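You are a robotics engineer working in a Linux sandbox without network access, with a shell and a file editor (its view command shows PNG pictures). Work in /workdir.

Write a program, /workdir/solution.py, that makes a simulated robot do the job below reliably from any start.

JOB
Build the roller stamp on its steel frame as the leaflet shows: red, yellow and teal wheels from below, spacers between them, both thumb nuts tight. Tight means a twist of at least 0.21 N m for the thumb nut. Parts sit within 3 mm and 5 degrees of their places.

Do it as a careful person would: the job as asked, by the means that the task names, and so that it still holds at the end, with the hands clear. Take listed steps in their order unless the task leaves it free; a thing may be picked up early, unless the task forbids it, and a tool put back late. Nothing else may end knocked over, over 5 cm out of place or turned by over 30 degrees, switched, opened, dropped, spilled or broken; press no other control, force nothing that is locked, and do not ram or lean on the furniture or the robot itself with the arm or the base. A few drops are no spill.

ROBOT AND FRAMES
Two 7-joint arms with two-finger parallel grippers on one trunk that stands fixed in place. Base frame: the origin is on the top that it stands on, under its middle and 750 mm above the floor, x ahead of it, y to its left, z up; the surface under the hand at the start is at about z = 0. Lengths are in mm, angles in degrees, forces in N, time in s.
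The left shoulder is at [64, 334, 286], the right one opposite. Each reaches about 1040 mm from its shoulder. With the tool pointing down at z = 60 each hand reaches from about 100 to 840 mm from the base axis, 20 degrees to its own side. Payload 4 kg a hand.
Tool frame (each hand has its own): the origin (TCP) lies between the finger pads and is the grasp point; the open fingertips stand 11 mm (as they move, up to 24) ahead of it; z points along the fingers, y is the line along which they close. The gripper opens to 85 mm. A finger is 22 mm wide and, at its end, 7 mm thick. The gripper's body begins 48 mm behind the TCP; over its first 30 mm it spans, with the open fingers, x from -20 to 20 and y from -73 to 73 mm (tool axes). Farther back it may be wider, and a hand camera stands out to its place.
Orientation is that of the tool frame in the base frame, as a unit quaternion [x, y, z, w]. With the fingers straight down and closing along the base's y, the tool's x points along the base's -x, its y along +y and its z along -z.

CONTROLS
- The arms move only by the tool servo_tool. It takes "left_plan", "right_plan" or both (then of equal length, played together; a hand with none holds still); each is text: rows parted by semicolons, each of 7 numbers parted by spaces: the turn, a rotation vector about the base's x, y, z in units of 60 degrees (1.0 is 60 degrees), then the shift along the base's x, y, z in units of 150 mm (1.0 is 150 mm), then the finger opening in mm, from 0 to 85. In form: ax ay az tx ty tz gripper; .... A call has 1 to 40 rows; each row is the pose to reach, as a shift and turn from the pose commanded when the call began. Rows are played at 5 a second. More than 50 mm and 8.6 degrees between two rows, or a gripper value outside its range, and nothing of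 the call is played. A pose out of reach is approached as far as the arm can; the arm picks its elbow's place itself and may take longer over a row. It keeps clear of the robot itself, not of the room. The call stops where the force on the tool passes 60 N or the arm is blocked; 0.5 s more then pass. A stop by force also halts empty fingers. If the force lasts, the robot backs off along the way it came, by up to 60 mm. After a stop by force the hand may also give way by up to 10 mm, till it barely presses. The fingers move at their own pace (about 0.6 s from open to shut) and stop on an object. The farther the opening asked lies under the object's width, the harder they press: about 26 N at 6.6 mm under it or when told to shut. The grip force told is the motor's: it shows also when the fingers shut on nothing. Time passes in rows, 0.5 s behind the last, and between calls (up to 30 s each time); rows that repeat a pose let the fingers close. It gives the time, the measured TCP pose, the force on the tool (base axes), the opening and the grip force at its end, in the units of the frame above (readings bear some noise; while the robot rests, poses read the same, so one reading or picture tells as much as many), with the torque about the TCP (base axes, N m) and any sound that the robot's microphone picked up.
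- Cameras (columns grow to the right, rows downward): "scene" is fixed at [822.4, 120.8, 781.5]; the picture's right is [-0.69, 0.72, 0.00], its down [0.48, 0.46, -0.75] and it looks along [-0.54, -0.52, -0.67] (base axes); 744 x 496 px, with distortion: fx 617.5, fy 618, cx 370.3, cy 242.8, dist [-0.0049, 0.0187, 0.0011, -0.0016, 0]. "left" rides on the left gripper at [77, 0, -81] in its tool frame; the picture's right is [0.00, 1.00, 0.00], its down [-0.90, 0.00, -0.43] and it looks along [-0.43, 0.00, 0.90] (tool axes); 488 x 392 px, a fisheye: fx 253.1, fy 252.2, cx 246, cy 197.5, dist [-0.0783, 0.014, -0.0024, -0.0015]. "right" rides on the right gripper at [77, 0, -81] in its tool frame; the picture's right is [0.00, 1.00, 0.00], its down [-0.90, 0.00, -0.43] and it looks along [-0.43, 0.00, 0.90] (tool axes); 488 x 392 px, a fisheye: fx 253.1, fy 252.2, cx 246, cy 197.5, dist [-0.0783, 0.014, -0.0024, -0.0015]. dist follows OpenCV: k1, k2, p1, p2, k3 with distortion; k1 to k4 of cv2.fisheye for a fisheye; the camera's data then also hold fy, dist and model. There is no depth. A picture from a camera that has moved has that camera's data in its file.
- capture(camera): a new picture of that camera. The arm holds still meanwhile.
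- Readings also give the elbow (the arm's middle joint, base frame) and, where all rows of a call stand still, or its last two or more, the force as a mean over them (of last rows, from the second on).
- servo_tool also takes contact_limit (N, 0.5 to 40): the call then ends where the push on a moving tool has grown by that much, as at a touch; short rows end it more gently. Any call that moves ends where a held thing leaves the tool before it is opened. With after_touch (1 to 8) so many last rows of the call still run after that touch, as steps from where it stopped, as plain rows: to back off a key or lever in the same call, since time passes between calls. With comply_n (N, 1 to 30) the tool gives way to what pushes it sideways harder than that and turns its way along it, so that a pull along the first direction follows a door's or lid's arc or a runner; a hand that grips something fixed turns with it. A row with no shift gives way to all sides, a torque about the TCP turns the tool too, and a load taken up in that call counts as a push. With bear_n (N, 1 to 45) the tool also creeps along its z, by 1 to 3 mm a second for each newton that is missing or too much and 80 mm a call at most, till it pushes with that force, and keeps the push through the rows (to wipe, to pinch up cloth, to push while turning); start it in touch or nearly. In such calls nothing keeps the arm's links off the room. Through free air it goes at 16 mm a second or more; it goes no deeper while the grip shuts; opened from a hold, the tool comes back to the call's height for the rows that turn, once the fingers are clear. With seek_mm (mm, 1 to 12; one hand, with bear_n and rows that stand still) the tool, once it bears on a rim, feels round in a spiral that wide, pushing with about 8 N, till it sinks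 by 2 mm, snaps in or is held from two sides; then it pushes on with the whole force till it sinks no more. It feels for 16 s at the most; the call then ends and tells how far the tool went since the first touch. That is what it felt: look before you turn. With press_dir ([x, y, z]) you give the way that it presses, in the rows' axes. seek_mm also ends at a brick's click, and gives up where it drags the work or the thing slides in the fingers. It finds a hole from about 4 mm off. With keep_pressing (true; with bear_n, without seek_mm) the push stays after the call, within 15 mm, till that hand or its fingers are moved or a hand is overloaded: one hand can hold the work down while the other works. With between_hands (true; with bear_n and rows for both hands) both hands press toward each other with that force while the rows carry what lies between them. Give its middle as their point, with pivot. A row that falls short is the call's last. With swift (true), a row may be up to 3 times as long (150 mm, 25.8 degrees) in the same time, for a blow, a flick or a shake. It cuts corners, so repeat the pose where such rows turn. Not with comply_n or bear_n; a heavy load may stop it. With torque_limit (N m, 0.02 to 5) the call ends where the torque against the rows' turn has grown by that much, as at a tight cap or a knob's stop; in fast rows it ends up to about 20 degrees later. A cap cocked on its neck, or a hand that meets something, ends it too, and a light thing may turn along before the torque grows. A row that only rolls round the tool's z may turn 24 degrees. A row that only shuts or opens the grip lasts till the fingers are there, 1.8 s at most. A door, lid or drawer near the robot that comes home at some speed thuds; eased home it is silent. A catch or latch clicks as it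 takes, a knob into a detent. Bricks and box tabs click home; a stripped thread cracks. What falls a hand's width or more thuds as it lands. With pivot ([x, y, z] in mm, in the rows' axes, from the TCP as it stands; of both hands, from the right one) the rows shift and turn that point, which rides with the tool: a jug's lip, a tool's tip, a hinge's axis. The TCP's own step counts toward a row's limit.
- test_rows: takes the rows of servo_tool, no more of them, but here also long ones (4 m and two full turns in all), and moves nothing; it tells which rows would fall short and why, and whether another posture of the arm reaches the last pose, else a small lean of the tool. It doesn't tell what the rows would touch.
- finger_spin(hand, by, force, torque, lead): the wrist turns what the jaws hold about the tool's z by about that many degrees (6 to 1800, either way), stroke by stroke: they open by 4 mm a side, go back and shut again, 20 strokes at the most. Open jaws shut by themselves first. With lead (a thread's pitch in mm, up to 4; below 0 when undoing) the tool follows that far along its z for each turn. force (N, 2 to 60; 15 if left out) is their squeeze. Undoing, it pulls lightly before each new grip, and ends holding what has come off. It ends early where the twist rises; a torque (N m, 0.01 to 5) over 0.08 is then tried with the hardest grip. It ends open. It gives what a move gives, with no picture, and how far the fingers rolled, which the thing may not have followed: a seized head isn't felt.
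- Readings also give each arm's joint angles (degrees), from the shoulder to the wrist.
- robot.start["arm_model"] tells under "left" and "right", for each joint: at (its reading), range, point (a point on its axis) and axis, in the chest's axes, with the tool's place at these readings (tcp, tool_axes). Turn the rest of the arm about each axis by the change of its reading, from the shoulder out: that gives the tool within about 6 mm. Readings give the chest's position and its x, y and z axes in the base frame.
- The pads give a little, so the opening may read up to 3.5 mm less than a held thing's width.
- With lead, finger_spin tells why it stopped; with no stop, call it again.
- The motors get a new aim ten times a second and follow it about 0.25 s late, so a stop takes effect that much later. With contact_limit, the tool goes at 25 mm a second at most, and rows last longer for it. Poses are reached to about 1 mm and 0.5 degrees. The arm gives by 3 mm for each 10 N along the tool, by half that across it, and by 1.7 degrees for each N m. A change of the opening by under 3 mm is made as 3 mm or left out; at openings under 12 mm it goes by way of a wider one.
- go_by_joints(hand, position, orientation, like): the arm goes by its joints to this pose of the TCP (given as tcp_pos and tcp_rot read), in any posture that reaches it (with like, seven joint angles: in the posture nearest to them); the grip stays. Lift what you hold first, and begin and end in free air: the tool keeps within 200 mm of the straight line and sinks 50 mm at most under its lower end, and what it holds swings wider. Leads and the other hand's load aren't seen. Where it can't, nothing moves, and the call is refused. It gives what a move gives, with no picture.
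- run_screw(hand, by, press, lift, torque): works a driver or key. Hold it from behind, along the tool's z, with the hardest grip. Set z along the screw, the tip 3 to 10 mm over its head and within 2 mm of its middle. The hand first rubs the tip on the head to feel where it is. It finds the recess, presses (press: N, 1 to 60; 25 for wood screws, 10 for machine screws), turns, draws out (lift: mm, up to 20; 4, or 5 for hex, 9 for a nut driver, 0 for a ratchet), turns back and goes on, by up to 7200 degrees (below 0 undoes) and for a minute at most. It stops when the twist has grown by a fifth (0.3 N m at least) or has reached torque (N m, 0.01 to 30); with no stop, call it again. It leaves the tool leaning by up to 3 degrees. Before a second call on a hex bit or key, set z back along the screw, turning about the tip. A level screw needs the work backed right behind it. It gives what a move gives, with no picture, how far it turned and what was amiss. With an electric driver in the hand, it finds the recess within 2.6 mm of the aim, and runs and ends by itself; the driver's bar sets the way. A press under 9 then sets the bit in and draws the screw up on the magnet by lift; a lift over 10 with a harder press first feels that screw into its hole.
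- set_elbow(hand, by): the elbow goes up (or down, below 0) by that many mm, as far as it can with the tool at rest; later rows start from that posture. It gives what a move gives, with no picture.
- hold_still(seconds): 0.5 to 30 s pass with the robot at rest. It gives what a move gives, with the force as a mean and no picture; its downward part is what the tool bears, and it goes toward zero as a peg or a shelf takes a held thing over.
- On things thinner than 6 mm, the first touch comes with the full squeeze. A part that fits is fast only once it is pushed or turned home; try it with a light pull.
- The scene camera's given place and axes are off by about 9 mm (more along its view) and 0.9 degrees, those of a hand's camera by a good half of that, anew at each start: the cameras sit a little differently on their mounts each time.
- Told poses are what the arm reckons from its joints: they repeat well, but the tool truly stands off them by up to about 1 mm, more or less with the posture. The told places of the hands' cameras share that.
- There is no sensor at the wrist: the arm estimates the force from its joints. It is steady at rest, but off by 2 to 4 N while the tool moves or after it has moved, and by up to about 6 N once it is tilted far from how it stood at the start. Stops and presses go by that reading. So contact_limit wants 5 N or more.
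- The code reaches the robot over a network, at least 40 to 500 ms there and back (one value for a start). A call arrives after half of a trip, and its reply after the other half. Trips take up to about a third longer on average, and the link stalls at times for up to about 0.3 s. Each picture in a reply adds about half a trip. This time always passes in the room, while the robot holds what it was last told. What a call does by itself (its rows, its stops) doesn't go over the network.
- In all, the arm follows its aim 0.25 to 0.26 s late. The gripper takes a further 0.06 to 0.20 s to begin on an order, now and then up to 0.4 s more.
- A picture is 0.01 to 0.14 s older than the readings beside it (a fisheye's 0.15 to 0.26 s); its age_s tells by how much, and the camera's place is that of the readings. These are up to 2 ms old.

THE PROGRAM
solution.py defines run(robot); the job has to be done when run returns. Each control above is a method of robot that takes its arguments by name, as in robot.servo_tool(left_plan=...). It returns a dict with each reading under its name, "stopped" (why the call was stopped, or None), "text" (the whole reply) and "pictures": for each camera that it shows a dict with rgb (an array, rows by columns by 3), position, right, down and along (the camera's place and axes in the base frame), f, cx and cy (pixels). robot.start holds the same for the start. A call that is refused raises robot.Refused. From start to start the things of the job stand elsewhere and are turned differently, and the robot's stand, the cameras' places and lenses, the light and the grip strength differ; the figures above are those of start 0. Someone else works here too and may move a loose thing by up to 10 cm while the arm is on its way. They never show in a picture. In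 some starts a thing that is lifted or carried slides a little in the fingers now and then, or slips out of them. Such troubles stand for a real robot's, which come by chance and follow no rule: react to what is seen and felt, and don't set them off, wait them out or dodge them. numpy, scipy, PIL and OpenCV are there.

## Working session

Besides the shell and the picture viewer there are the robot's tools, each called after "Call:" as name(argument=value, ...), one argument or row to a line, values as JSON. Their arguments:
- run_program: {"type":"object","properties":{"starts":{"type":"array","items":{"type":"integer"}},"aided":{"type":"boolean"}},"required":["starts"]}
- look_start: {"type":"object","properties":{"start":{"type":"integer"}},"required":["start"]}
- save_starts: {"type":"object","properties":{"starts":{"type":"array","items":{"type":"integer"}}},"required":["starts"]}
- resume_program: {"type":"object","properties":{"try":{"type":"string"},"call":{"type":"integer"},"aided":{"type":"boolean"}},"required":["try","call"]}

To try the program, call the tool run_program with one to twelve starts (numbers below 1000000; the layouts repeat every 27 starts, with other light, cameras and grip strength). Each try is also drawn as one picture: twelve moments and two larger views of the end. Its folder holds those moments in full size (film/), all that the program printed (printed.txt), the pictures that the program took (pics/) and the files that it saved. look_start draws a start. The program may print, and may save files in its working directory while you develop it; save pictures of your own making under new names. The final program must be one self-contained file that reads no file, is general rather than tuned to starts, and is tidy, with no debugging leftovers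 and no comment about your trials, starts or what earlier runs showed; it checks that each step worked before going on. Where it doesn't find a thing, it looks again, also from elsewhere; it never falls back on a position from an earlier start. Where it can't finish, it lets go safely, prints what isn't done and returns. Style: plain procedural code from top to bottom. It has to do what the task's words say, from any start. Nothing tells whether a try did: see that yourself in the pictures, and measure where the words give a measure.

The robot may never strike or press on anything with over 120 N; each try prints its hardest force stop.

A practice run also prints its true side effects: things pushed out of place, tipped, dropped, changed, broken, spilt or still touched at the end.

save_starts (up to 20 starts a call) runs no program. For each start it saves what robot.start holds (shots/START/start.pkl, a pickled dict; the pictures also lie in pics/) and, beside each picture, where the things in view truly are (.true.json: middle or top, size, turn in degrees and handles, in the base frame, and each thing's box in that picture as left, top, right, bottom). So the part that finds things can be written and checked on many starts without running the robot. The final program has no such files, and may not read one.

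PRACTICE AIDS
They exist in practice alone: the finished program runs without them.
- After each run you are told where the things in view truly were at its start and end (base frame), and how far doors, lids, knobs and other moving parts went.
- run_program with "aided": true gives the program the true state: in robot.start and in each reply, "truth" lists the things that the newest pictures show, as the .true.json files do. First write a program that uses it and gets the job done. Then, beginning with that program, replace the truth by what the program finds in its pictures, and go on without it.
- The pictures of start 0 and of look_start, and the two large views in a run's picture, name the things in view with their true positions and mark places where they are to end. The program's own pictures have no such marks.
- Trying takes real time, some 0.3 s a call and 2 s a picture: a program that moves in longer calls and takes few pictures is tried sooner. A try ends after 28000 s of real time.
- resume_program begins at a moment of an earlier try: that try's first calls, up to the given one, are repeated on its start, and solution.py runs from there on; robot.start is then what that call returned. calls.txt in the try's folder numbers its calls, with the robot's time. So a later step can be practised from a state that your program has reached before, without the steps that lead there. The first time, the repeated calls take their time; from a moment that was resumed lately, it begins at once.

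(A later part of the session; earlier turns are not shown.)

```bash
cd /workdir; cat parts/3_fit.py parts/4_find.py
```

```text
# ---------------------------------------------------------------- the hand cameras

MOUNTS = {'left': np.eye(4), 'right': np.eye(4)}        # how each camera sits off its told place


def view_of(picture, hand, tool, opening):
    """A picture with its camera's data and a mask of where the hand leaves the sight free."""
    told = np.eye(4)
    told[:3, :3] = Rotation.from_matrix(np.transpose([picture[k] for k in ('right', 'down', 'along')])).as_matrix()
    told[:3, 3] = picture['position']
    view = {'hand': hand, 'told': told, 'image': cv2.GaussianBlur(np.asarray(picture['rgb'], np.float32), (0, 0), 0.6),
            'bend': [*picture['dist'][::-1], 1], 'focal': np.array([picture['f'], picture['fy']]),
            'centre': np.array([picture['cx'], picture['cy']])}
    rows, columns = np.indices(view['image'].shape[:2])
    view['free'] = np.hypot(columns - picture['cx'], rows - picture['cy']) < 0.94 * picture['f']
    view['free'][:3] = view['free'][-3:] = view['free'][:, :3] = view['free'][:, -3:] = False
    return masked(view, placed(gripper_solids(opening), tool))


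def masked(view, solids):
    """The view without what these solids cover."""
    cover = np.zeros(view['free'].shape, np.uint8)
    for solid in solids:
        cv2.fillConvexPoly(cover, cv2.convexHull(np.int32(np.rint(pixels_of(view, skin_of(solid, 10))))), 1)
    return dict(view, free=view['free'] & (cv2.dilate(cover, np.ones((7, 7))) == 0))


def camera_of(view):
    return view['told'] @ MOUNTS[view['hand']]


def pixels_of(view, points):
    local = carried(inverse(camera_of(view)), points)
    across = np.hypot(local[..., 0], local[..., 1]) + 1e-9
    angle = np.arctan2(across, local[..., 2])
    bent = angle * np.polyval(view['bend'], np.minimum(angle, 1.2) ** 2)
    return local[..., :2] * (bent / across)[..., None] * view['focal'] + view['centre']


def nearest(image, pixels):
    columns, rows = np.moveaxis(np.clip(pixels + 0.5, 0, np.array(image.shape[1::-1]) - 1).astype(int), -1, 0)
    return image[rows, columns]


def in_sight(view, points, solids=()):
    """Which points are in the picture and not behind the fingers or the solids."""
    seen = nearest(view['free'], pixels_of(view, points))
    seen[seen] = ~hidden(points[seen], camera_of(view)[:3, 3], solids, -0.8)
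    return seen


def sampled(image, pixels):
    rows = pixels.reshape(len(pixels), -1, 2).astype(np.float32)
    return cv2.remap(image, rows, None, cv2.INTER_LINEAR).reshape(*pixels.shape[:-1], -1)


# ---------------------------------------------------------------- fitting parts to the edges in pictures

THINGS = []     # all that is known to lie on the table: kind and pose of each
BOARDS = []     # the wooden boards under them
BUILT = []      # the steps whose parts are on the frame and count as a part of it


def form_of(thing):
    return FORMS[thing['kind']]


def solids_of(*things):
    return [solid for thing in things for solid in placed(form_of(thing)['solids'], thing['pose'])]


def skin_at(thing, pose=None):
    return carried(thing['pose'] if pose is None else pose, form_of(thing)['skin'])


def all_but(*skipped):
    return [thing for thing in THINGS if not any(thing is other for other in skipped)]


def neighbours(item, skipped=()):
    """The other things that are near enough to hide or touch this one."""
    return [thing for thing in all_but(item, *skipped) if apart(thing['pose'], item['pose']) < 190]


def visible_edges(view, item, others):
    """Points and tangents of the edges and outlines of a part that this view shows."""
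    eye = carried(inverse(item['pose']), camera_of(view)[:3, 3])
    edges, solids = form_of(item)['edges'], form_of(item)['solids']
    sight = unit(eye - edges[:, 0])
    found = [edges[np.maximum(np.sum(sight * edges[:, 2], 1), np.sum(sight * edges[:, 3], 1)) > 0.12, :2]]
    for solid in solids:
        (x, y, _), (radius, _, half) = local_to(solid, eye), solid['half']
        if solid['round'] and half > 6.5 and np.hypot(x, y) > 1.5 * radius:
            along = np.outer(np.linspace(1.5 - half, half - 1.5, int(half / 1.2)), UP)
            for angle in np.degrees(np.arctan2(y, x) + np.arccos(radius / np.hypot(x, y)) * np.array([-1, 1])):
                line = carried(solid['pose'], along + radius * heading(angle))
                found.append(np.stack([line, np.tile(solid['pose'][:3, 2], (len(line), 1))], 1))
    found = np.concatenate(found)
    found = found[in_sight(view, carried(item['pose'], found[:, 0]), others)]
    found = found[~hidden(found[:, 0], eye, solids)]
    return carried(item['pose'], found[:, 0]), found[:, 1] @ item['pose'][:3, :3].T


def edge_offsets(view, points, tangents, reach):
    """Searches across each edge: its offset in pixels, a weight for its contrast, and pixels moved per mm."""
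    pixels = pixels_of(view, points)
    slope = (pixels_of(view, points[:, None] + 0.1 * np.eye(3)) - pixels[:, None]) / 0.1
    along = unit(np.einsum('nk,nkj->nj', tangents, slope))
    across = along[:, ::-1] * [1, -1]
    steps = np.arange(-np.ceil(reach) - 1.5, np.ceil(reach) + 1.6, 0.5)
    line = pixels[:, None] + steps[:, None] * across[:, None]
    profile = sum(sampled(view['image'], line + s * along[:, None]) for s in (-1, 0, 1)) / 3
    rise = np.linalg.norm(profile[:, 4:] - profile[:, :-4], axis=2)
    middle, before, after = rise[:, 1:-1], rise[:, :-2], rise[:, 2:]
    peaks = np.sqrt(middle) * (middle >= before) * (middle >= after) * np.exp(-0.5 * (steps[3:-3] / reach) ** 2)
    best, rows = peaks.argmax(1), np.arange(len(points))
    a, b, c = before[rows, best], middle[rows, best], after[rows, best]
    offset = steps[3:-3][best] + 0.25 * np.clip((c - a) / np.maximum(2 * b - a - c, 1e-6), -1, 1)
    light = np.linalg.norm(profile[rows, best + 3], axis=1)
    contrast = (peaks[rows, best] > 0) * np.maximum(b - 2.5, 0) / (light + 40)
    return offset, contrast ** 2 / (contrast ** 2 + 0.06 ** 2), np.einsum('nj,nkj->nk', across, slope)


def fit(items, views, give, reaches=(5, 3, 2, 1.3), axes=np.eye(3), skipped=(), mounts_too=False):
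    """Moves each item onto its edges in the views, and if asked the cameras' mounts too.

    give says how far an item may be off, along and about the axes. Sets 'match' (0 to 1) and 'shown'."""
    hands = list(MOUNTS)
    spread = np.concatenate([np.tile(give, len(items)), np.tile(mounts_too * np.array([5, 5, 5, 0.8, 0.8, 0.8]), 2)])
    prior, moved = 1 / np.maximum(spread, 1e-4) ** 2, np.zeros(len(spread))
    for item in items:
        item['match'], item['shown'] = 0.0, 0
    for reach in reaches:
        terms = []
        for k, item in enumerate(items):
            others = solids_of(*neighbours(item, skipped))
            for view in views:
                points, tangents = visible_edges(view, item, others)
                if len(points) == 0:
                    continue
                offset, weight, slope = edge_offsets(view, points, tangents, reach)
                row, camera = np.zeros((len(points), len(spread))), camera_of(view)
                for slot, origin, ways in ((k, item['pose'][:3, 3], axes),
                                           (len(items) + hands.index(view['hand']), camera[:3, 3], -camera[:3, :3])):
                    row[:, 6 * slot:6 * slot + 6] = np.hstack([slope @ ways,
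                                                               np.radians(np.cross(points - origin, slope)) @ ways])
                terms.append((row, offset, weight, np.full(len(row), k)))
        if not terms:
            return
        rows, offsets, weights, owners = map(np.concatenate, zip(*terms))
        step = np.zeros(len(spread))
        for scale in np.array([1, 0.6, 0.35, 0.25, 0.25]) * max(reach, 1.8):
            trust = weights / (1 + ((offsets - rows @ step) / scale) ** 2) ** 2
            step = np.linalg.solve(rows.T @ (rows * trust[:, None]) + np.diag(prior),
                                   rows.T @ (trust * offsets) - prior * moved)
        moved += step
        agree, steps = weights * np.exp(-0.5 * ((offsets - rows @ step) / 0.7) ** 2), step.reshape(-1, 2, 3)
        for k, item in enumerate(items):
            item['pose'] = turned(shifted(item['pose'], axes @ steps[k, 0]), axes @ steps[k, 1])
            item['shown'] = int(np.sum(owners == k))
            item['match'] = np.sum(agree[owners == k]) / (item['shown'] + 5)
        for hand, (shift, turn) in zip(hands, steps[-2:]) if mounts_too else ():
            MOUNTS[hand] = MOUNTS[hand] @ pose_of(shift, turn)


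def has_colour(colours, ranges):
    hue, saturation, _ = cv2.cvtColor(colours[None].astype(np.float32), cv2.COLOR_RGB2HSV)[0].T
    low, high, least, most = np.transpose(ranges)
    return ((hue - low) % 360 <= high - low) & (saturation >= least) & (saturation <= most)


def likeness(item, views, skipped=()):
    """The share of a part's spots in sight that have its colour; those lost in glare count in part."""
    spots, others, right = carried(item['pose'], form_of(item)['spots']), solids_of(*neighbours(item, skipped)), []
    for view in views:
        seen = in_sight(view, spots, others) & ~hidden(spots, camera_of(view)[:3, 3], solids_of(item))
        if seen.any():
            colours = sampled(view['image'], pixels_of(view, spots[seen]))
            right.extend(np.maximum(has_colour(colours, form_of(item)['colours'][seen]), 0.6 * (colours.max(1) > 230)))
    return np.mean(right) if right else 0.0


# ---------------------------------------------------------------- finding parts

FLAT = (9, 9, 0, 0, 0, 9)           # how far a part may be off when it rests flat,
LOOSE = (9, 9, 5, 8, 8, 9)          # when it may lean on something,
UPRIGHT = (0, 0, 5, 0, 0, 0)        # when it is somewhere along its post,
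CAUGHT = (9, 9, 5, 0, 8, 9)         # and when it may hang on one post by its end
SURE = 0.4                          # the quality from which a part counts as seen


def edge_field(views, height, scale, area):
    """The edges' directions on a level plane, as squared complex tangents averaged over the views."""
    xs, ys = (np.arange(low, high, 4 * scale) + 1.5 * scale for low, high in area.T)
    points, total = grid(xs, ys, (height,)), np.zeros((3, 4 * len(xs), 4 * len(ys)), np.float32)
    for view in views:
        eye = camera_of(view)[:3, 3]
        seen = in_sight(view, points) & (unit(eye - points)[:, 2] > 0.5)
        if not seen.any():
            continue
        coarse = np.float32(np.column_stack([pixels_of(view, points), seen])).reshape(len(xs), len(ys), 3)
        fine = cv2.resize(coarse, None, fx=4, fy=4)
        soft = cv2.GaussianBlur(view['image'], (0, 0), 0.3 * scale * view['focal'][0] / (eye[2] - height))
        image, seen, ones = sampled(soft, fine[..., :2]), fine[..., 2] > 0.99, np.ones((1, 3))
        dx, dy = (cv2.Sobel(image, -1, k, 1 - k, ksize=1, scale=0.5) for k in (0, 1))
        xx, xy, yy, light = (cv2.transform(a * b, ones) for a, b in ((dx, dx), (dx, dy), (dy, dy), (image, image)))
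        weight = seen / (xx + yy + (0.035 * (np.sqrt(light) + 40)) ** 2)
        total += [weight * (yy - xx), weight * -2 * xy, seen]
    return total[:2] / (total[2] + 0.3)


def outline_peaks(way, views, floor, area, count):
    """Poses on this floor where the outline of a resting part stands out."""
    points, tangents = way['outline']
    radius = np.abs(points).max()
    scale = max(1.4, radius / 34)
    field, size = edge_field(views, floor + way['face'], scale, area), int(radius / scale) + 2
    yaws = [0] if np.abs(np.mean(points ** 4)) < 1 else np.arange(0, 180, np.degrees(1.6 * scale / radius))
    best, best_yaw = np.zeros(field.shape[1:], np.float32), np.zeros(field.shape[1:])
    for yaw in yaws:
        spin, kernel = np.exp(1j * np.radians(yaw)), np.zeros((2 * size + 1, 2 * size + 1), complex)
        cells = points * spin / scale
        np.add.at(kernel, (np.rint(cells.real).astype(int) + size, np.rint(cells.imag).astype(int) + size),
                  tangents * spin ** 2 / len(points))
        score = sum(cv2.filter2D(plane, -1, part, borderType=cv2.BORDER_CONSTANT)
                    for plane, part in zip(field, (kernel.real, kernel.imag)))
        best_yaw[score > best], best = yaw, np.maximum(best, score)
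    peaks = np.argwhere((best > 0.12) & (best == cv2.dilate(best, np.ones((7, 7)))))
    peaks = sorted(peaks, key=lambda cell: -best[tuple(cell)])[:count]
    return [level(*(area[0] + scale * cell), floor, best_yaw[tuple(cell)] + turn) @ way['pose']
            for cell in peaks for turn in way['turns']]


def covers(board, points, margin=0.0):
    """Which points lie over a board at this pose."""
    return np.all(np.abs(carried(inverse(board), points)[:, :2]) < FORMS['board']['solids'][0]['half'][:2] + margin, 1)


def calibrate(items, views, reaches):
    fit(items, views, FLAT, reaches, mounts_too=True)


def find_boards(views):
    """Finds the two boards as the board-sized patches with the most wood, and sets the cameras' mounts by them."""
    xs, ys = (np.arange(low - 40, high + 40, 4.0) for low, high in BENCH.T)
    points, around = grid(xs, ys, (BOARD_TOP,)), 4 * grid(np.arange(-44, 45), np.arange(-44, 45), (0,))
    wood, count = np.zeros((2, len(xs), len(ys)))
    for view in views:
        seen = in_sight(view, points).reshape(wood.shape)
        colours = sampled(view['image'], pixels_of(view, points).reshape(*wood.shape, 2)).reshape(-1, 3)
        wood += seen * (has_colour(colours, WOOD).reshape(wood.shape) - 0.4)
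        count += seen
    wood = np.where(binary_fill_holes(wood > 0), 0.6, wood / (count + 0.1))
    mounts, boards = dict(MOUNTS), []
    for _ in range(2):
        options, trials = [], []
        for yaw in range(0, 180, 2):
            kernel = covers(level(0, 0, 0, yaw), around).reshape(89, 89)
            score = cv2.filter2D(wood, -1, kernel / kernel.sum(), borderType=cv2.BORDER_CONSTANT)
            options.append((score.max(), yaw, score.argmax()))
        crosswise = [option for option in options if 50 < abs(option[1] - max(options)[1]) < 130]
        for _, yaw, cell in (max(options), max(crosswise)):
            trials.append({'kind': 'board', 'pose': level(*points[cell, :2], BOARD_TOP / 2, yaw)})
            calibrate(trials[-1:], views, (14, 12, 9, 7, 5, 3, 2))
            MOUNTS.update(mounts)
        boards.append(max(trials, key=lambda board: board['match']))
        wood[covers(boards[-1]['pose'], points).reshape(wood.shape)] = -1
    calibrate(boards, views, (14, 12, 9, 7, 5, 5, 3, 3, 2, 2))
    BOARDS[:] = [board for board in boards if board['match'] > 0.3]


def floors_at(kind, pose=None):
    """The heights on which a part may rest, anywhere or at this pose."""
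    near, inside = (pose is None or any(covers(board['pose'], pose[None, :3, 3], margin)[0] for board in BOARDS)
                    for margin in (25, -12))
    on_board = [BOARD_TOP, RAIL_TOP] if kind == 'cheek plate' else [BOARD_TOP]
    return [0.0] * (pose is None or not inside) + on_board * bool(near)


def solids_near(item, skipped=()):
    return solids_of(*[thing for thing in neighbours(item, skipped)
                       if (item['kind'], thing['kind']) != ('cheek plate', 'rails')])


def overlaps(item, skipped=()):
    """Whether a part reaches into another thing, so that it can't be where it seems to be."""
    bulky = [solid for solid in solids_near(item, skipped) if solid['half'][0] > 4]
    return clearance(carried(item['pose'], form_of(item)['core']), bulky) < -0.5


def laid_flat(item, skipped=()):
    """The part resting flat on a floor near its pose, or None if it can't."""
    pose = item['pose']
    for way in form_of(item)['rests']:
        up = pose[:3, :3] @ way['pose'][2, :3]
        turn = turn_onto(up * np.sign(up[2]), UP)
        rise = min((floor + way['pose'][2, 3] - pose[2, 3] for floor in floors_at(item['kind'], pose)), key=abs)
        lying = dict(item, flat=True, pose=raised(turned(pose, turn), rise))
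        if np.linalg.norm(turn) < 20 and abs(rise) < 9 and not overlaps(lying, (item, *skipped)):
            return lying
    return None


def propped(item, skipped=()):
    """Whether there is something that the part could lean on: a board's edge or another thing."""
    skin = skin_at(item)
    return clearance(skin, solids_near(item, skipped)) < 4 \
        or any(0 < covers(board['pose'], skin, 1).mean() < 1 for board in BOARDS)


def rate(item, views, skipped=()):
    evidence = np.interp(item['shown'], (0, 40, 300), (0, 1, 1.2))
    item['quality'] = item['match'] * evidence * min(1, 0.2 + likeness(item, views, skipped))
    return item


def fitted(item, views, give, reaches, skipped=(), axes=np.eye(3)):
    """A copy of the item that is fitted to the views and rated."""
    trial, skipped = dict(item), (item, *skipped)
    fit([trial], views, give, reaches, axes, skipped)
    return rate(trial, views, skipped)


def best_of(items):
    return max(items, key=lambda item: item['quality'], default=None)


def known(kind):
    return [thing for thing in THINGS if thing['kind'] == kind]


def seat_of(step):
    return known('frame')[0]['pose'] @ pose_of((step[1], 0, step[2]))


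def step_due(kind):
    """The next step to be done, if it takes a part of this kind and the frame is known."""
    return next((step for step in STEPS[len(BUILT):][:1] if step[0] == kind and known('frame')), None)


def on_post(step, views, skipped=()):
    """The most likely place of a step's part along its post."""
    poses = [raised(seat_of(step), rise) for rise in np.arange(0, step[3] - step[2] + 12, 4)]
    trials = [fitted({'kind': step[0], 'flat': True, 'pose': pose}, views, UPRIGHT, (3,), skipped) for pose in poses]
    trials = [fitted(trial, views, UPRIGHT, (2.5, 2), skipped) for trial in (trials[0], best_of(trials))]
    give, reaches = (CAUGHT, (3, 2, 1.3)) if step[0] == 'cheek plate' else (FLAT, (2, 1.3))
    best = best_of([fitted(trial, views, give, reaches, skipped, seat_of(step)[:3, :3]) for trial in trials])
    if step[0] == 'thumb nut' and step[2] > NUT_HOME:       # upside down, a nut slides past the thread
        sunk = dict(best, pose=raised(seat_of(step), NUT_HOME - step[2]) @ pose_of(turn=UPSIDE_DOWN))
        return best_of([fitted(sunk, views, FLAT, (2, 1.3), skipped)] + [best] * int(best['pose'][2, 3] > step[2] - 4))
    return best


def refined(item, views, skipped=()):
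    """A fitted copy of a resting part: flat, unless it has something to lean on and the views show that it does."""
    skipped, step = (item, *skipped), step_due(item['kind'])
    if step and apart(item['pose'], seat_of(step)) < 5:
        threaded = on_post(step, views, skipped)
        if threaded['quality'] >= SURE:
            return threaded
    if item['kind'] == 'frame' and BUILT:
        return best_of([fitted(dict(item, flat=True), views, FLAT, (*wide, 5, 4, 3, 2, 1.3), skipped)
                        for wide in ((), (16, 12, 9, 7))])
    poses = [item['pose']] + [item['pose'] @ pose_of((0, 0, 5), UPSIDE_DOWN)] * (item['kind'] == 'thumb nut')
    leaning = best_of([fitted(dict(item, flat=False, pose=pose), views, LOOSE if len(views) > 1 else FLAT,
                              (5, 4, 3, 2, 1.3), skipped) for pose in poses])
    lying = laid_flat(leaning, skipped)
    if lying is None:
        possible = skin_at(leaning)[:, 2].min() > -4 and not overlaps(leaning, skipped)
        return dict(leaning, quality=leaning['quality'] * possible * (1 if propped(leaning, skipped) else 0.7))
    lying = fitted(lying, views, FLAT, (4, 2.5, 1.3), skipped)
    leans = offset_of(lying['pose'], leaning['pose'])[1] > 2.5 and propped(leaning, skipped)
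    return leaning if leans and leaning['quality'] > 1.08 * lying['quality'] else lying


def search(kind, views, area=BENCH, skipped=()):
    """The most likely part of this kind in the views that isn't one of the things known, or None."""
    items, taken = [], solids_of(*[thing for thing in all_but(*skipped) if thing['kind'] != 'rails'])
    for way in FORMS[kind]['rests']:
        for floor in floors_at(kind) if way['outline'] else ():
            for pose in outline_peaks(way, views, floor, area, 12):
                item = {'kind': kind, 'pose': pose}
                if floor in floors_at(kind, pose) and clearance(pose[:3, 3] + np.outer((0, 4), UP), taken) > 0 \
                        and likeness(item, views, skipped) > 0.35:
                    items.append(fitted(item, views, FLAT, (2.5,), skipped))
    items = [refined(item, views, skipped) for item in sorted(items, key=lambda item: -item['quality'])[:4]]
    if step_due(kind):
        items.append(on_post(step_due(kind), views, skipped))
    return best_of(items)


def clue_map(view, shape, blur):
    """For each pixel, whether it has a part's colour and shade, and its edge's direction as a squared tangent."""
    image, bright = view['image'], view['image'].max(2)
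    shade = bright / (cv2.medianBlur(np.uint8(bright), min(255, 4 * int(shape['size']) + 1)) + 1.0)
    colour, wood = (has_colour(image.reshape(-1, 3), hues).reshape(shade.shape) for hues in (shape['colours'][0], WOOD))
    colour = colour * (shade > shape['shade'][0]) * (shade < shape['shade'][1]) * (1 - 0.7 * wood)
    colour = np.maximum(colour, 0.25 * (bright > 230))
    dx, dy = (cv2.Sobel(image, -1, k, 1 - k, ksize=1, scale=0.5) for k in (1, 0))
    weight = view['free'] / (np.sum(dx * dx + dy * dy, 2) + (0.035 * (np.linalg.norm(image, axis=2) + 40)) ** 2)
    clues = np.dstack([colour * view['free'], weight * np.sum(dy * dy - dx * dx, 2), weight * -2 * np.sum(dx * dy, 2)])
    return cv2.GaussianBlur(clues.astype(np.float32), (0, 0), blur)


def rough_scores(places, turns, edges, body, views, maps):
    """How well some edges of a part and points of its body suit the views, for many poses at once."""
    turns = turns.as_matrix().transpose(0, 2, 1)
    points, tangents, *normals = (edges[:, k] @ turns for k in range(4))
    points, body, scores = points + places[:, None], body @ turns + places[:, None], 0
    for view, clues in zip(views, maps):
        sight, pixels = unit(camera_of(view)[:3, 3] - points), pixels_of(view, points)
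        shown = np.maximum(*(np.sum(sight * normal, 2) for normal in normals)) > 0.12
        along = (unit(pixels_of(view, points + tangents) - pixels) @ [1, 1j]) ** 2
        agree = np.real(nearest(clues, pixels)[..., 1:] @ [1, -1j] * along)
        colour = nearest(clues, pixels_of(view, body))[..., 0].mean(1)
        scores += np.sqrt(np.maximum(0.1 + np.sum(agree * shown, 1) / (shown.sum(1) + 3), 0) * (0.05 + colour))
    return scores


def likely_places(shape, views, taken):
    """Free places over the bench that have a part's colour from all sides."""
    places = grid(*(np.arange(low, high, 5.0) for low, high in BENCH.T), np.arange(4, 100, 5))
    votes = counts = 0
    for view in views:
        pixels = pixels_of(view, places)
        votes += nearest(clue_map(view, shape, 2), pixels)[:, 0]
        counts += nearest(view['free'], pixels)
    share = votes / (counts + 1) * (counts > 1)
    share[share > 0.05] *= distances(places[share > 0.05], taken) > 0
    return places[share > max(0.65 * share.max(), 0.05)]


def search_tumbled(kind, views):
    """The most likely part of this kind in any pose, as after a fall: random poses are bred toward the views."""
    shape, random, taken = FORMS[kind], np.random.default_rng(), solids_of(*THINGS)
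    edges, body = random.permutation(shape['edges'])[:60], random.permutation(shape['core'])[:40]
    places = likely_places(shape, views, taken)
    if len(places) == 0:
        return None
    places, turns = random.choice(places, 1200), Rotation.from_quat(random.normal(size=(1200, 4)))
    for step in np.geomspace(shape['size'] / 2, 1.2, 16):
        maps, count = [clue_map(view, shape, np.clip(step / 2, 1, 4)) for view in views], len(places)
        parents, wild = np.tile(np.arange(count), 12), random.normal(size=(2, 12 * count, 3)) * step / 2
        wild[:, :count] = 0
        places, turns = places[parents] + wild[0], Rotation.from_rotvec(2 * wild[1] / shape['size']) * turns[parents]
        scores = rough_scores(places, turns, edges, body, views, maps) * (distances(places, taken) > -1)
        best = scores.reshape(12, count).argmax(0) * count + np.arange(count)
        best = best[np.argsort(-scores[best])[:int(0.75 * count)]]
        places, turns = places[best], turns[best]
    items = [{'kind': kind, 'pose': pose_of(*pose)} for pose in zip(places, turns.as_rotvec(degrees=True))]
    return best_of([refined(item, views) for item in items])


def twin_near(item, like):
    """Of the poses in which the item looks the same, the one that is turned least against a given pose."""
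    pose = min((item['pose'] @ twin for twin in form_of(item)['twins']), key=lambda twin: offset_of(twin, like)[1])
    return pose @ level(0, 0, 0, form_of(item)['round'] * (turn_between(pose, like) @ pose[:3, 2]))


def area_around(thing):
    return np.clip(thing['pose'][:2, 3] + [[-170], [170]], BENCH[0] - 30, BENCH[1] + 50)


def follow(thing, views, skipped=()):
    """Looks for a known thing at its place and around it, and tells whether it is there."""
    seen, other = refined(thing, views, skipped), search(thing['kind'], views, area_around(thing), (thing, *skipped))
    if other is not None and other['quality'] > 1.1 * seen['quality']:
        seen = other
    if seen['quality'] < SURE:
        return False
    thing.update(seen, pose=twin_near(seen, thing['pose']))
    return True


def notice_moves(part, views, skipped=()):
    """Looks whether another thing has been moved near a part, and notes its new place if so."""
    for thing in neighbours(part, skipped):
        if thing['kind'] in KIT and fitted(thing, views, FLAT, (3, 2), skipped)['quality'] < SURE:
            found = search(thing['kind'], views, area_around(part), (thing, *skipped))
            if found and found['quality'] > 1.5 * SURE and 6 < apart(found['pose'], thing['pose']) < 120:
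                thing.update(found)
                return True
    return False


def forget(thing):
    THINGS[:] = all_but(thing)


def missing():
    return list((Counter(KIT) - Counter([step[0] for step in BUILT] + [t['kind'] for t in THINGS])).elements())


def well_shown(thing, views):
    """Whether one of the views has most of the thing in sight, from above."""
    skin = skin_at(thing)
    return any(in_sight(view, skin).mean() > 0.85 and unit(camera_of(view)[:3, 3] - skin.mean(0))[2] > 0.7
               for view in views)


def take_stock(views):
    """Checks the known things that the views show well, and looks for those that are missing."""
    for thing in list(THINGS):
        if thing['kind'] in KIT and well_shown(thing, views) and not follow(thing, views):
            forget(thing)
    for kind in missing():
        item = search(kind, views)
        if item is None or item['quality'] < 1.3 * SURE:
            item = best_of(filter(None, (item, search_tumbled(kind, views))))
        if item is not None and item['quality'] >= SURE:
            THINGS.append(item)
    for plate in known('cheek plate'):
        if not known('rails') and plate['flat'] and abs(plate['pose'][2, 3] - RAIL_TOP - 3) < 1:
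            THINGS.append({'kind': 'rails', 'pose': plate['pose']})
```

```bash
cd /workdir; cat parts/5_move.py parts/6_plan.py
```

```text
# ---------------------------------------------------------------- moving the hands

OVERHEAD = 96.0     # the height from which hands and loads pass over all that lies as it should
RIG = {}            # the robot, its newest reply and view, the height for passing over things, and the building site
HANDS = {hand: {'opening': 85.0, 'held': None, 'grip': None, 'shunned': []} for hand in SHOULDERS}


class Trouble(Exception):
    """A step went wrong and has to be tried again."""


class Impasse(Exception):
    """A step can't be done."""


def tool_of(hand):
    tool = pose_of(RIG['reply'][hand + '_tcp_pos'])
    tool[:3, :3] = Rotation.from_quat(RIG['reply'][hand + '_tcp_rot']).as_matrix()
    return tool


def width_of(hand):
    return RIG['reply'][hand + '_width']


def down(place, yaw, lean=0.0):
    """A tool pose with the fingers down; leaning raises the camera and points the fingers to its side."""
    return level(*place, yaw) @ pose_of(turn=(0, 180 + lean, 0))


def control(name, **arguments):
    """Runs a control of the robot and gives the reason for which it stopped, if any."""
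    try:
        RIG['reply'] = getattr(RIG['robot'], name)(**arguments)
    except RIG['robot'].Refused as refusal:
        raise Trouble(f'the robot refused a move ({refusal})')
    for hand, state in HANDS.items():
        if state['held'] is not None:
            state['held']['pose'] = tool_of(hand) @ inverse(state['grip'])
    return RIG['reply']['stopped']


def look(hand):
    picture = RIG['robot'].capture(camera=hand)['pictures'][hand]
    RIG['view'] = view_of(picture, hand, tool_of(hand), min(85, max(width_of(hand), 0)))
    return RIG['view']


def plan_of(hand, poses):
    """The rows that take a hand through the poses, as the argument of a control."""
    start, turn, rows = tool_of(hand), np.zeros(3), []
    for pose in poses:
        short = turn_between(start, pose)
        turn = min((short, short - 360 * unit(short)), key=lambda option: np.linalg.norm(option - turn))
        rows.append((*turn / 60, *(pose - start)[:3, 3] / 150, HANDS[hand]['opening']))
    return {hand + '_plan': ';'.join(' '.join(f'{number:.5f}' for number in row) for row in rows)}


def play(hand, poses, **limit):
    """Runs a hand through the poses, and tells whether a touch ended that early where a limit is given."""
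    state = HANDS[hand]
    for first in range(0, len(poses), 24):
        stopped = control('servo_tool', **plan_of(hand, poses[first:first + 24]), **limit)
        if state['held'] is not None and ('left the tool' in (stopped or '') or width_of(hand) < 3):
            forget(state['held'])
            state['held'] = None
            raise Trouble('a part slipped out of the fingers')
        if stopped and limit:
            return True
        if stopped:
            raise Trouble(f'the {hand} arm was stopped')
    shift, turn = offset_of(tool_of(hand), poses[-1])
    short = shift > 6 or turn > 4
    if short and not limit:
        state['shunned'].append(poses[-1])
        raise Trouble(f'the {hand} arm fell short of its aim')
    return short


def set_fingers(hand, opening):
    HANDS[hand]['opening'] = opening
    play(hand, [tool_of(hand)])


def glide(hand, goal, step=30.0, **limit):
    """Moves a hand straight to a pose."""
    start = tool_of(hand)
    shift, turn = offset_of(start, goal)
    shares = np.linspace(0, 1, int(max(shift / step, turn / 7)) + 2)[1:]
    poses = [turned(shifted(start, s * (goal - start)[:3, 3]), s * turn_between(start, goal)) for s in shares]
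    return play(hand, poses + [goal] * (not limit), **limit)


def settle(hand, goal):
    """Brings a hand onto a pose as closely as the arm can."""
    for _ in range(3):
        shift, turn = offset_of(tool_of(hand), goal)
        if shift > 0.35 or turn > 0.4:
            glide(hand, goal)


def feel_to(hand, goal, force=7):
    """Moves a hand on gently till it arrives or a second touch halts it; gives the distance that is left."""
    left = offset_of(tool_of(hand), goal)[0]
    while glide(hand, goal, step=5, contact_limit=force):
        before, left = left, offset_of(tool_of(hand), goal)[0]
        if left < 1 or before - left < 3:
            return left
    return 0.0


def forearm_of(bearing, distance, height):
    """The forearm's axes with the elbow up, for a wrist at this place about the shoulder."""
    span = np.hypot(distance, height)
    bend = np.arccos(np.clip((span ** 2 + FOREARM ** 2 - UPPER_ARM ** 2) / (2 * span * FOREARM), -1, 1))
    pitch = 90 + np.degrees(bend - np.arctan2(height, distance))
    return level(*(distance * heading(bearing) + height * UP), bearing) @ pose_of(turn=(0, pitch, 0))


def posture_of(hand, tool):
    """Bearing, distance and height of the wrist about the shoulder, and the wrist's roll, flex and spin."""
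    x, y, height = carried(tool, (0, 0, -WRIST)) - SHOULDERS[hand]
    place = np.degrees(np.arctan2(y, x)), np.hypot(x, y), height
    turn = forearm_of(*place)[:3, :3].T @ tool[:3, :3]
    roll, flex, spin = np.degrees([np.arctan2(turn[1, 2], turn[0, 2]), np.arccos(np.clip(turn[2, 2], -1, 1)),
                                   np.arctan2(turn[2, 1], -turn[2, 0])])
    if abs(roll) > 90:
        roll, flex, spin = wrapped(roll + 180), -flex, spin + 180
    return np.array([*place, roll, flex, spin % 360])


def tool_at(hand, posture):
    roll, flex, spin = posture[3:]
    wrist = shifted(forearm_of(*posture[:3]), SHOULDERS[hand]) @ level(0, 0, 0, roll) @ pose_of(turn=(0, flex, 0))
    return wrist @ level(0, 0, WRIST, spin)


def ease_of(hand, tool):
    """How far a pose is inside the arm's limits: below 0 it is out of reach, and 1 is as good as any."""
    bearing, distance, height, roll, flex, spin = posture_of(hand, tool)
    span, side = np.hypot(distance, height), 1 if hand == 'right' else -1
    inward, across = side * bearing, side * tool[1, 3] - (470 if hand == 'left' else 90)
    ease = min(1, (span - 250) / 25, (726 - span) / 40, (75 - abs(roll)) / 40, (flex - 6) / 8, (110 - flex) / 15,
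               (158 - abs(spin - 180)) / 40, (104 - inward) / 15, (125 + inward) / 15, -across / 40)
    if ease <= 0 or any(np.all(np.less(offset_of(tool, pose), (20, 12))) for pose in HANDS[hand]['shunned']):
        return min(ease, 0)
    obstacles = COLUMNS + RIGHT_ELBOW_ROOM * (hand == 'left')
    return min(ease, (clearance(carried(tool, hand_skin(56)[::3]), obstacles) - 12) / 35)


def strain_of(ease):
    return 1 - ease + 2 * (1 - ease) ** 4


def bulk_of(hand):
    """Points on a hand and on what it holds, in the tool's axes."""
    state = HANDS[hand]
    if state['held'] is None:
        return hand_skin(int(np.clip(width_of(hand), 0, 85)))
    return np.concatenate([hand_skin(int(width_of(hand))), skin_at(state['held'], inverse(state['grip']))])


def aloft(tool, bulk):
    """The pose, raised if need be till these points of the hand pass over everything."""
    return raised(tool, max(0, RIG['overhead'] - carried(tool, bulk)[:, 2].min()))


def rise(hand):
    goal = aloft(tool_of(hand), bulk_of(hand))
    if offset_of(tool_of(hand), goal)[0] > 2:
        glide(hand, goal, step=20)


def path_to(hand, goal):
    """Poses that lead a raised hand round its shoulder and past the columns to a goal, or to the air above it."""
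    bulk, poses = bulk_of(hand), [tool_of(hand)]
    start, end = posture_of(hand, poses[0]), posture_of(hand, aloft(goal, bulk))
    spin = 180 + RIG['reply'][hand + '_joint angles'][6] * (1 if hand == 'left' else -1)
    start[5] = spin + wrapped(start[5] - spin)
    bulge = np.outer(np.sin(np.linspace(0, np.pi, 25)) ** 2, (0, 1, 0, 0, 0, 0)) ** 0.25
    routes = [np.linspace(start, end, 25) + bow * bulge for bow in (0, -50, 50, -100, 100)]
    route = max(routes, key=lambda route: min(25, *(clearance(carried(tool_at(hand, posture), bulk[::3]), COLUMNS)
                                                    for posture in route)))
    postures = np.concatenate([np.linspace(a, b, 10, endpoint=False) for a, b in zip(route, route[1:])] + [route[-1:]])
    path = [aloft(tool_at(hand, posture), bulk) for posture in postures]
    for pose, after in zip(path, path[1:]):
        shift, turn = offset_of(poses[-1], after)
        if shift > 38 or turn > 7:
            poses.append(pose)
    return poses[1:] + path[-1:]


def swing(hand, goal):
    rise(hand)
    poses = path_to(hand, goal)
    play(hand, poses + poses[-1:] * 2)


def within_reach(hand, tool, bulk):
    """Asks the robot whether it can get to this pose and raise the bulk from there; if not, the pose is shunned."""
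    poses = path_to(hand, tool)[::-2][::-1] + [tool, aloft(tool, bulk)]
    try:
        reached = 'fall short' not in RIG['robot'].test_rows(**plan_of(hand, poses))['text']
    except RIG['robot'].Refused:
        return True
    if not reached:
        HANDS[hand]['shunned'].append(tool)
    return reached


def other_than(hand):
    return 'left' if hand == 'right' else 'right'


def rest_pose(hand):
    return down((400, 400, 250), 170) if hand == 'left' else down((250, -730, 260), 100)


def unwind(hand):
    """Takes an empty hand to its place of rest by the joints if its elbow has wandered round."""
    high, goal = raised(aloft(tool_of(hand), bulk_of(hand)), 90), rest_pose(hand)
    if abs(RIG['reply'][hand + '_joint angles'][2]) < 50 or ease_of(hand, high) <= 0:
        return
    bearing, *_, flex, spin = posture_of(hand, goal)
    side = 1 if hand == 'right' else -1
    with suppress(Trouble):
        glide(hand, high)
        control('go_by_joints', hand=hand, position=goal[:3, 3].tolist(),
                orientation=Rotation.from_matrix(goal[:3, :3]).as_quat().tolist(),
                like=[side * bearing, 20, 0, 90, 0, flex, side * (180 - spin)])


def park(hand):
    rise(hand)
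    unwind(hand)
    if offset_of(tool_of(hand), rest_pose(hand))[0] > 20:
        swing(hand, rest_pose(hand))


def make_ready(hand, opening):
    """Gives one hand the table to itself, raised and with its fingers at this opening."""
    park(other_than(hand))
    rise(hand)
    unwind(hand)
    set_fingers(hand, opening)


# ---------------------------------------------------------------- looking over the table

TOUR = {'left': [((240, -110), 0, 320), ((230, -130), 90, 280), ((210, -130), 180, 320), ((240, -300), 170, 260)],
        'right': [((240, -620), 0, 320), ((240, -620), 90, 280), ((220, -620), 180, 320), ((270, -350), 180, 260),
                  ((270, -350), 90, 300)]}


def over(point, yaw, height, slant=0.14):
    """The tool's pose from which its camera looks down on a point, from this height and with this slant."""
    return down(np.array([*point[:2], height - 81]) + (76 - slant * height) * heading(yaw), yaw)


def views_from(hand, tools):
    make_ready(hand, 85)
    views = []
    for tool in tools:
        swing(hand, tool)
        views.append(look(hand))
    return views


def survey(round_number=0):
    """Looks over the whole bench with both hands, each round from other sides, and takes stock."""
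    views = []
    for hand, stops in TOUR.items():
        tools = [over(point, yaw + 35 * round_number, height - 25 * round_number) for point, yaw, height in stops]
        views += views_from(hand, [tool for tool in tools if ease_of(hand, tool) > 0])
    if len(BOARDS) < 2:
        find_boards(views)
    take_stock(views)
    calibrate(BOARDS + [thing for thing in THINGS if thing.get('flat')], views, (4, 3, 3, 2, 2, 1.3, 1.3))


def look_around(point):
    """Looks at a place from three sides and takes stock there."""
    sides = [over(point, yaw, 235, 0.33) for yaw in range(0, 360, 15)]
    options = {hand: [tool for tool in sides if ease_of(hand, tool) > 0.4] for hand in HANDS}
    hand = max(('right', 'left'), key=lambda hand: min(len(options[hand]), 9))
    tools = sorted(options[hand], key=lambda tool: posture_of(hand, tool)[5])
    if len(tools) < 3 or len(BOARDS) < 2:
        return survey()
    take_stock(views_from(hand, [tools[int(share * len(tools))] for share in (0.15, 0.5, 0.85)]))


# ---------------------------------------------------------------- choosing grips and places

def pinches(width, room, places, yaws=(0,), leans=(0, 10, -10, 20, -20, 30, -30, 40, 55, -35, -45), turn=(0, 0, 0)):
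    """Grips on upright lines of a part turned so; a place gives the line and the height of the pads' lowest corner."""
    grips = []
    for rank, place in enumerate(places):
        for yaw, lean in grid(yaws, leans):
            side = 1 if lean >= 0 else -1
            corner = level(*place, yaw) @ pose_of((side * 11 * (1 - abs(lean) / 80), 0, 0), (0, 180 + lean, 0))
            grips.append({'pose': inverse(pose_of(turn=turn)) @ corner @ pose_of((side * 11, 0, -finger_reach(width))),
                          'width': width, 'opening': width + room, 'cost': 0.4 * rank + max(lean / 25, -lean / 15)})
    return grips


def ring_pinches(width, thickness, height):
    """Grips across a ring that lies flat or stands on its edge, and on the faces of one that stands."""
    return pinches(width, 18, [(0, 0, height)]) + pinches(width, 18, [(0, 0, -8)], (90, 270), MILD, ON_ITS_SIDE) \
        + pinches(thickness, 18, [(0, 0, max(-6, width / 2 - 20))], (0, 180), MILD, ON_ITS_SIDE)


def also_shallow(grips):
    """These grips, and as a last resort each of them less deep."""
    return grips + [dict(grip, pose=grip['pose'] @ pose_of((0, 0, -3.5)), cost=grip['cost'] + 2.1) for grip in grips]


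MILD = (0, 15, -15, 30, -30)
GRIPS = {
    **{colour + ' wheel': also_shallow(ring_pinches(52, 12, -4.5)) for colour in ('red', 'yellow', 'teal')},
    'spacer': also_shallow(ring_pinches(24, 9, -3)),
    'ink roller': pinches(28, 18, [(0, 0, 6.5)]) + pinches(28, 18, [(0, 0, -9)], (90,), MILD, ON_ITS_SIDE),
    'thumb nut': also_shallow(ring_pinches(29, 14, -5) + pinches(29, 18, [(0, 0, -5.5)], turn=UPSIDE_DOWN)),
    'cheek plate': pinches(48, 20, [(0, 0, -10), (18, 0, -10), *[(x, 0, -1.7) for x in (0, 18, -18, 34, -34)]],
                           (0, 180), MILD),
    'handle': pinches(28, 20, [(12, 0, 6.5)], (0, 180), MILD)
    + pinches(64, 12, [(0, 0, 11.5)], (90, 270), (55, -35, -45))
    + pinches(54, 14, [(10, 0, -2), (10, 0, 4)], (0, 180), MILD, ON_ITS_SIDE),
    'frame': pinches(8, 18, [(PIN, 0, 44), (PIN, 0, 54)], range(0, 360, 30), MILD),
}
HOLDS = pinches(26, 28, [(123, 0, 18)], leans=(65, 58))     # on the built-in handle, in the frame's axes
PUSHES = pinches(0, 0, [(-18, y, z) for y in (0, 8, -8) for z in (1.5, 7)], range(0, 360, 90), (0, 20, -20, 40, -40))
WORKROOM = [box((37, 0, 45), (135, 58, 45))]        # what has to be free around the frame, in its axes


def room_at(tool, opening, solids):
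    """The gap between a hand at this pose and the solids; below 0 also if it meets the table or a board."""
    points = carried(tool, hand_skin(int(opening)))
    low = points[points[:, 2] < RIG['overhead']]
    on_board = np.any([covers(board['pose'], low, 2) for board in BOARDS] + [np.zeros(len(low), bool)], 0)
    if np.any(low[:, 2] < 0.7 + BOARD_TOP * on_board):
        return -1.0
    return clearance(low, solids)


def loaded(grip, part):
    """Points on a hand and on a part in this grip, in the tool's axes."""
    return np.concatenate([hand_skin(grip['width']), skin_at(part, inverse(grip['pose']))])


def ease_with(hand, grip, part, tool):
    """The arm's ease at this pose and with the part lifted from there; the fingers have to point down enough."""
    ease = ease_of(hand, tool) if tool[2, 2] < -0.45 else 0
    return min(ease, ease_of(hand, aloft(tool, loaded(grip, part)))) if ease > 0 else 0


def cost_to_pick(hand, grip, part, pose, ignored=()):
    """What speaks against taking a part that lies at this pose with this grip; infinite if it can't be done."""
    tool = pose @ grip['pose']
    ease, others = ease_with(hand, grip, part, tool), solids_of(*all_but(part, *ignored))
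    if ease <= 0 or room_at(tool, grip['width'], others) < 2:
        return np.inf
    own = placed(form_of(part)['solids'], pose)
    room = min(room_at(tool, grip['opening'], others), room_at(raised(tool, 15), grip['opening'], others),
               4 * room_at(tool, grip['opening'], own))
    if room < 3:
        return np.inf
    unseen = hidden(skin_at(part, pose)[::4], carried(raised(tool, 25), CAMERA), others).mean()
    return strain_of(ease) + max(0, 1 - room / 14) + max(0, -tool[2, 0]) * 2 + 5 * unseen ** 2


def release_height(tool, width, part, most):
    """How far above its place a part has to be let go for the hand to stay clear, or None if that is too far."""
    others = solids_of(*all_but(part))
    for height in (0, 1, 2, 4, 6, 9, 12, 15):
        if height <= most and all(room_at(raised(tool, height + up), width + wider, others) > 2.2
                                  for up, wider in ((0, 10), (0, 0), (15, 10))):
            return height
    return None


def cost_to_place(hand, grip, part, pose, most):
    """What speaks against setting a part at this pose with this grip, from so high above it at the most."""
    tool = pose @ grip['pose']
    ease = ease_with(hand, grip, part, tool)
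    height = release_height(tool, grip['width'], part, most) if ease > 0 else None
    if height is None:
        return np.inf
    room = room_at(raised(tool, height + 6), grip['width'] + 10, solids_of(*all_but(part)))
    return strain_of(ease) + height / 20 + max(0, 1 - room / 8) + max(0, -tool[2, 0]) * 2


def cheapest(cost_of, pose, part):
    """The lowest cost among the poses in which a part looks as it does at this one, and that pose."""
    return min(((cost_of(pose @ twin), pose @ twin) for twin in form_of(part)['twins']), key=lambda pair: pair[0])


def ways_to_pick(part, pose, ignored=()):
    """Yields each hand and grip that can take a part at this pose, the simplest grips first."""
    for grip in sorted(GRIPS[part['kind']], key=lambda grip: grip['cost']):
        for hand in ('right', 'left'):
            cost, start = cheapest(lambda twin: cost_to_pick(hand, grip, part, twin, ignored), pose, part)
            if cost < np.inf:
                yield {'hand': hand, 'grip': grip, 'start': start, 'cost': grip['cost'] + cost}


def best_move(part, picks, goal, most):
    """Of the ways to pick a part, the best that can also set it at the goal, or None."""
    best = {'cost': np.inf}
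    for pick in picks:
        if pick['grip']['cost'] + 0.5 >= best['cost']:
            break
        if pick['cost'] < best['cost']:
            cost, end = cheapest(lambda twin: cost_to_place(pick['hand'], pick['grip'], part, twin, most), goal, part)
            best = min(best, dict(pick, goal=end, cost=pick['cost'] + cost), key=lambda move: move['cost'])
    return best if best['cost'] < np.inf else None


def workroom():
    return placed(WORKROOM, RIG['site']) if 'site' in RIG else []


def awkwardness(pose):
    """How far a place is off the middle of the bench or too close to the right arm's column."""
    return abs(pose[0, 3] - 270) / 6 + max(0, 290 - np.hypot(*(pose[:2, 3] - SHOULDERS['right'][:2]))) / 2


def free_spots(part, way):
    """Poses in which a part rests in this way on free, even ground: the best ones, then a choice of the others."""
    shape, spots = form_of(part), []
    solids = solids_of(*all_but(part)) + workroom() + COLUMNS
    yaws = [0] if shape['round'] and abs(way['pose'][2, 2]) > 0.5 else range(0, 360, 30)
    for x, y, yaw in grid(np.arange(150, 370, 24), np.arange(-760, 40, 24), yaws):
        pose = level(x, y, 0, yaw) @ way['pose']
        skin = carried(pose, shape['skin'][::3])
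        on_board = any(covers(board['pose'], skin, -5).all() for board in BOARDS)
        even = on_board or not any(covers(board['pose'], skin, 8).any() for board in BOARDS)
        if even and np.all(skin[:, :2] < BENCH[1] - (30, 40)):
            room = clearance(skin + on_board * BOARD_TOP * UP, solids)
            if room > 16:
                cost = apart(pose, part['pose']) / 8 - min(room, 50) + awkwardness(pose)
                spots.append((cost, raised(pose, on_board * BOARD_TOP)))
    spots = [pose for _, pose in sorted(spots, key=lambda spot: spot[0])]
    return spots[:70] + spots[70::len(spots) // 80 + 1]


def move_home(part, pose, seat):
    """The best move of a part from this pose onto its post, with a grip that is sure enough for that; or None."""
    picks = takewhile(lambda pick: pick['grip']['cost'] <= 2, ways_to_pick(part, pose))
    return best_move(part, picks, seat, 15)


def move_to_spot(part, picks, spots, count, onward=lambda spot: {'cost': 0}):
    """The best of the first so many moves to one of the spots, together with the move onward from there; or None."""
    moves = []
    for spot in spots if picks else ():
        move = best_move(part, picks, spot, 1)
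        after = move and onward(spot)
        if after:
            moves.append(dict(move, cost=move['cost'] + after['cost'] + 0.02 * len(moves)))
        if len(moves) == count:
            break
    return min(moves, key=lambda move: move['cost'], default=None)


def move_aside(part, picks, seat=None):
    """A move that stands a part where it gets to its seat, or lays it where it can be stood up, or into the open."""
    standing, *lying = (free_spots(part, way) for way in form_of(part)['rests'])

    def home_from(spot):
        return move_home(part, spot, seat) if seat is not None else {'cost': 0}

    def upright_from(spot):
        return move_to_spot(part, list(ways_to_pick(part, spot)), standing[:40], 10)

    moves = [move_to_spot(part, picks, standing, 16, home_from)]
    if lying and (moves[0] is None or moves[0]['cost'] > 5.5):
        moves.append(move_to_spot(part, picks, lying[0], 12, upright_from))
    for spots in (standing, *lying) if not any(moves) else ():
        moves.append(move_to_spot(part, picks, [spot for spot in spots if apart(spot, part['pose']) > 60], 4))
    return min(filter(None, moves), key=lambda move: move['cost'], default=None)


def push_aside(part):
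    """A hand and the poses between which its shut fingers slide a part farther into the open; or None."""
    skin, others = skin_at(part), solids_of(*all_but(part))
    walls, options = others + COLUMNS + solids_of(*BOARDS) * int(skin[:, 2].min() < 5), []
    gap = min(3, clearance(skin, walls) - 2)
    for length, angle in grid((35, 60, 100), np.arange(0, 360, 10)):
        swept = skin + np.linspace(0, length, 12)[:, None, None] * heading(angle)
        end = shifted(part['pose'], length * heading(angle))
        if clearance(swept.reshape(-1, 3), walls) > gap and np.all(end[:2, 3] < BENCH[1] - 35):
            room = np.minimum(distances(swept[-1], walls), 35).mean()
            options.append((length / 30 + awkwardness(end) / 4 - room, length, angle))
    for _, length, angle in sorted(options):
        line = level(*skin[:, :2].mean(0), 0, angle)
        x, y, z = carried(inverse(line), skin).T
        rear = x[np.abs(y) < 12].min()
        behind = line @ pose_of((rear, 0, max(0, z[(np.abs(y) < 12) & (x < rear + 14)].min())))
        for push in sorted(PUSHES, key=lambda push: push['cost']):
            start = behind @ push['pose']
            path = [raised(start, 25)] + [shifted(start, s * heading(angle)) for s in np.linspace(0, length + 10, 8)]
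            free = all(room_at(tool, 0, others) > 2 for tool in path) and room_at(start, 0, solids_of(part)) > 1
            for hand in ('right', 'left') if free else ():
                if all(ease_of(hand, tool) > 0.1 for tool in (path[0], start, path[-1])):
                    return hand, start, path[-1]
    return None


def in_the_way(site):
    room = placed(WORKROOM, site)
    return [thing for thing in all_but(*known('frame'), *known('rails')) if clearance(skin_at(thing), room) < 0]


def choose_site():
    """Where to build: on the bare table in reach of both hands, with few things to clear away."""
    options = []
    for x, y, yaw in grid(np.arange(325, 366, 10), np.arange(-420, -279, 7), np.arange(60, 121, 10)):
        site = level(x, y, 0, yaw)
        base = carried(site, grid(np.linspace(-72, 72, 9), (-24, 24), (0,)))
        axle = down(carried(site, (AXLE, 0, 30)), 180)
        if ease_of('right', axle) > 0.35 and not any(covers(board['pose'], base, 9).any() for board in BOARDS):
            blockers = sum(30 if thing['kind'] in GRIPS else 500 for thing in in_the_way(site))
            options.append((blockers + abs(x - 325) + abs(y + 340) / 2 + abs(yaw - 90) * 1.2, len(options), site))
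    if not options:
        raise Trouble('there is no room to build')
    return min(options)[2]
```

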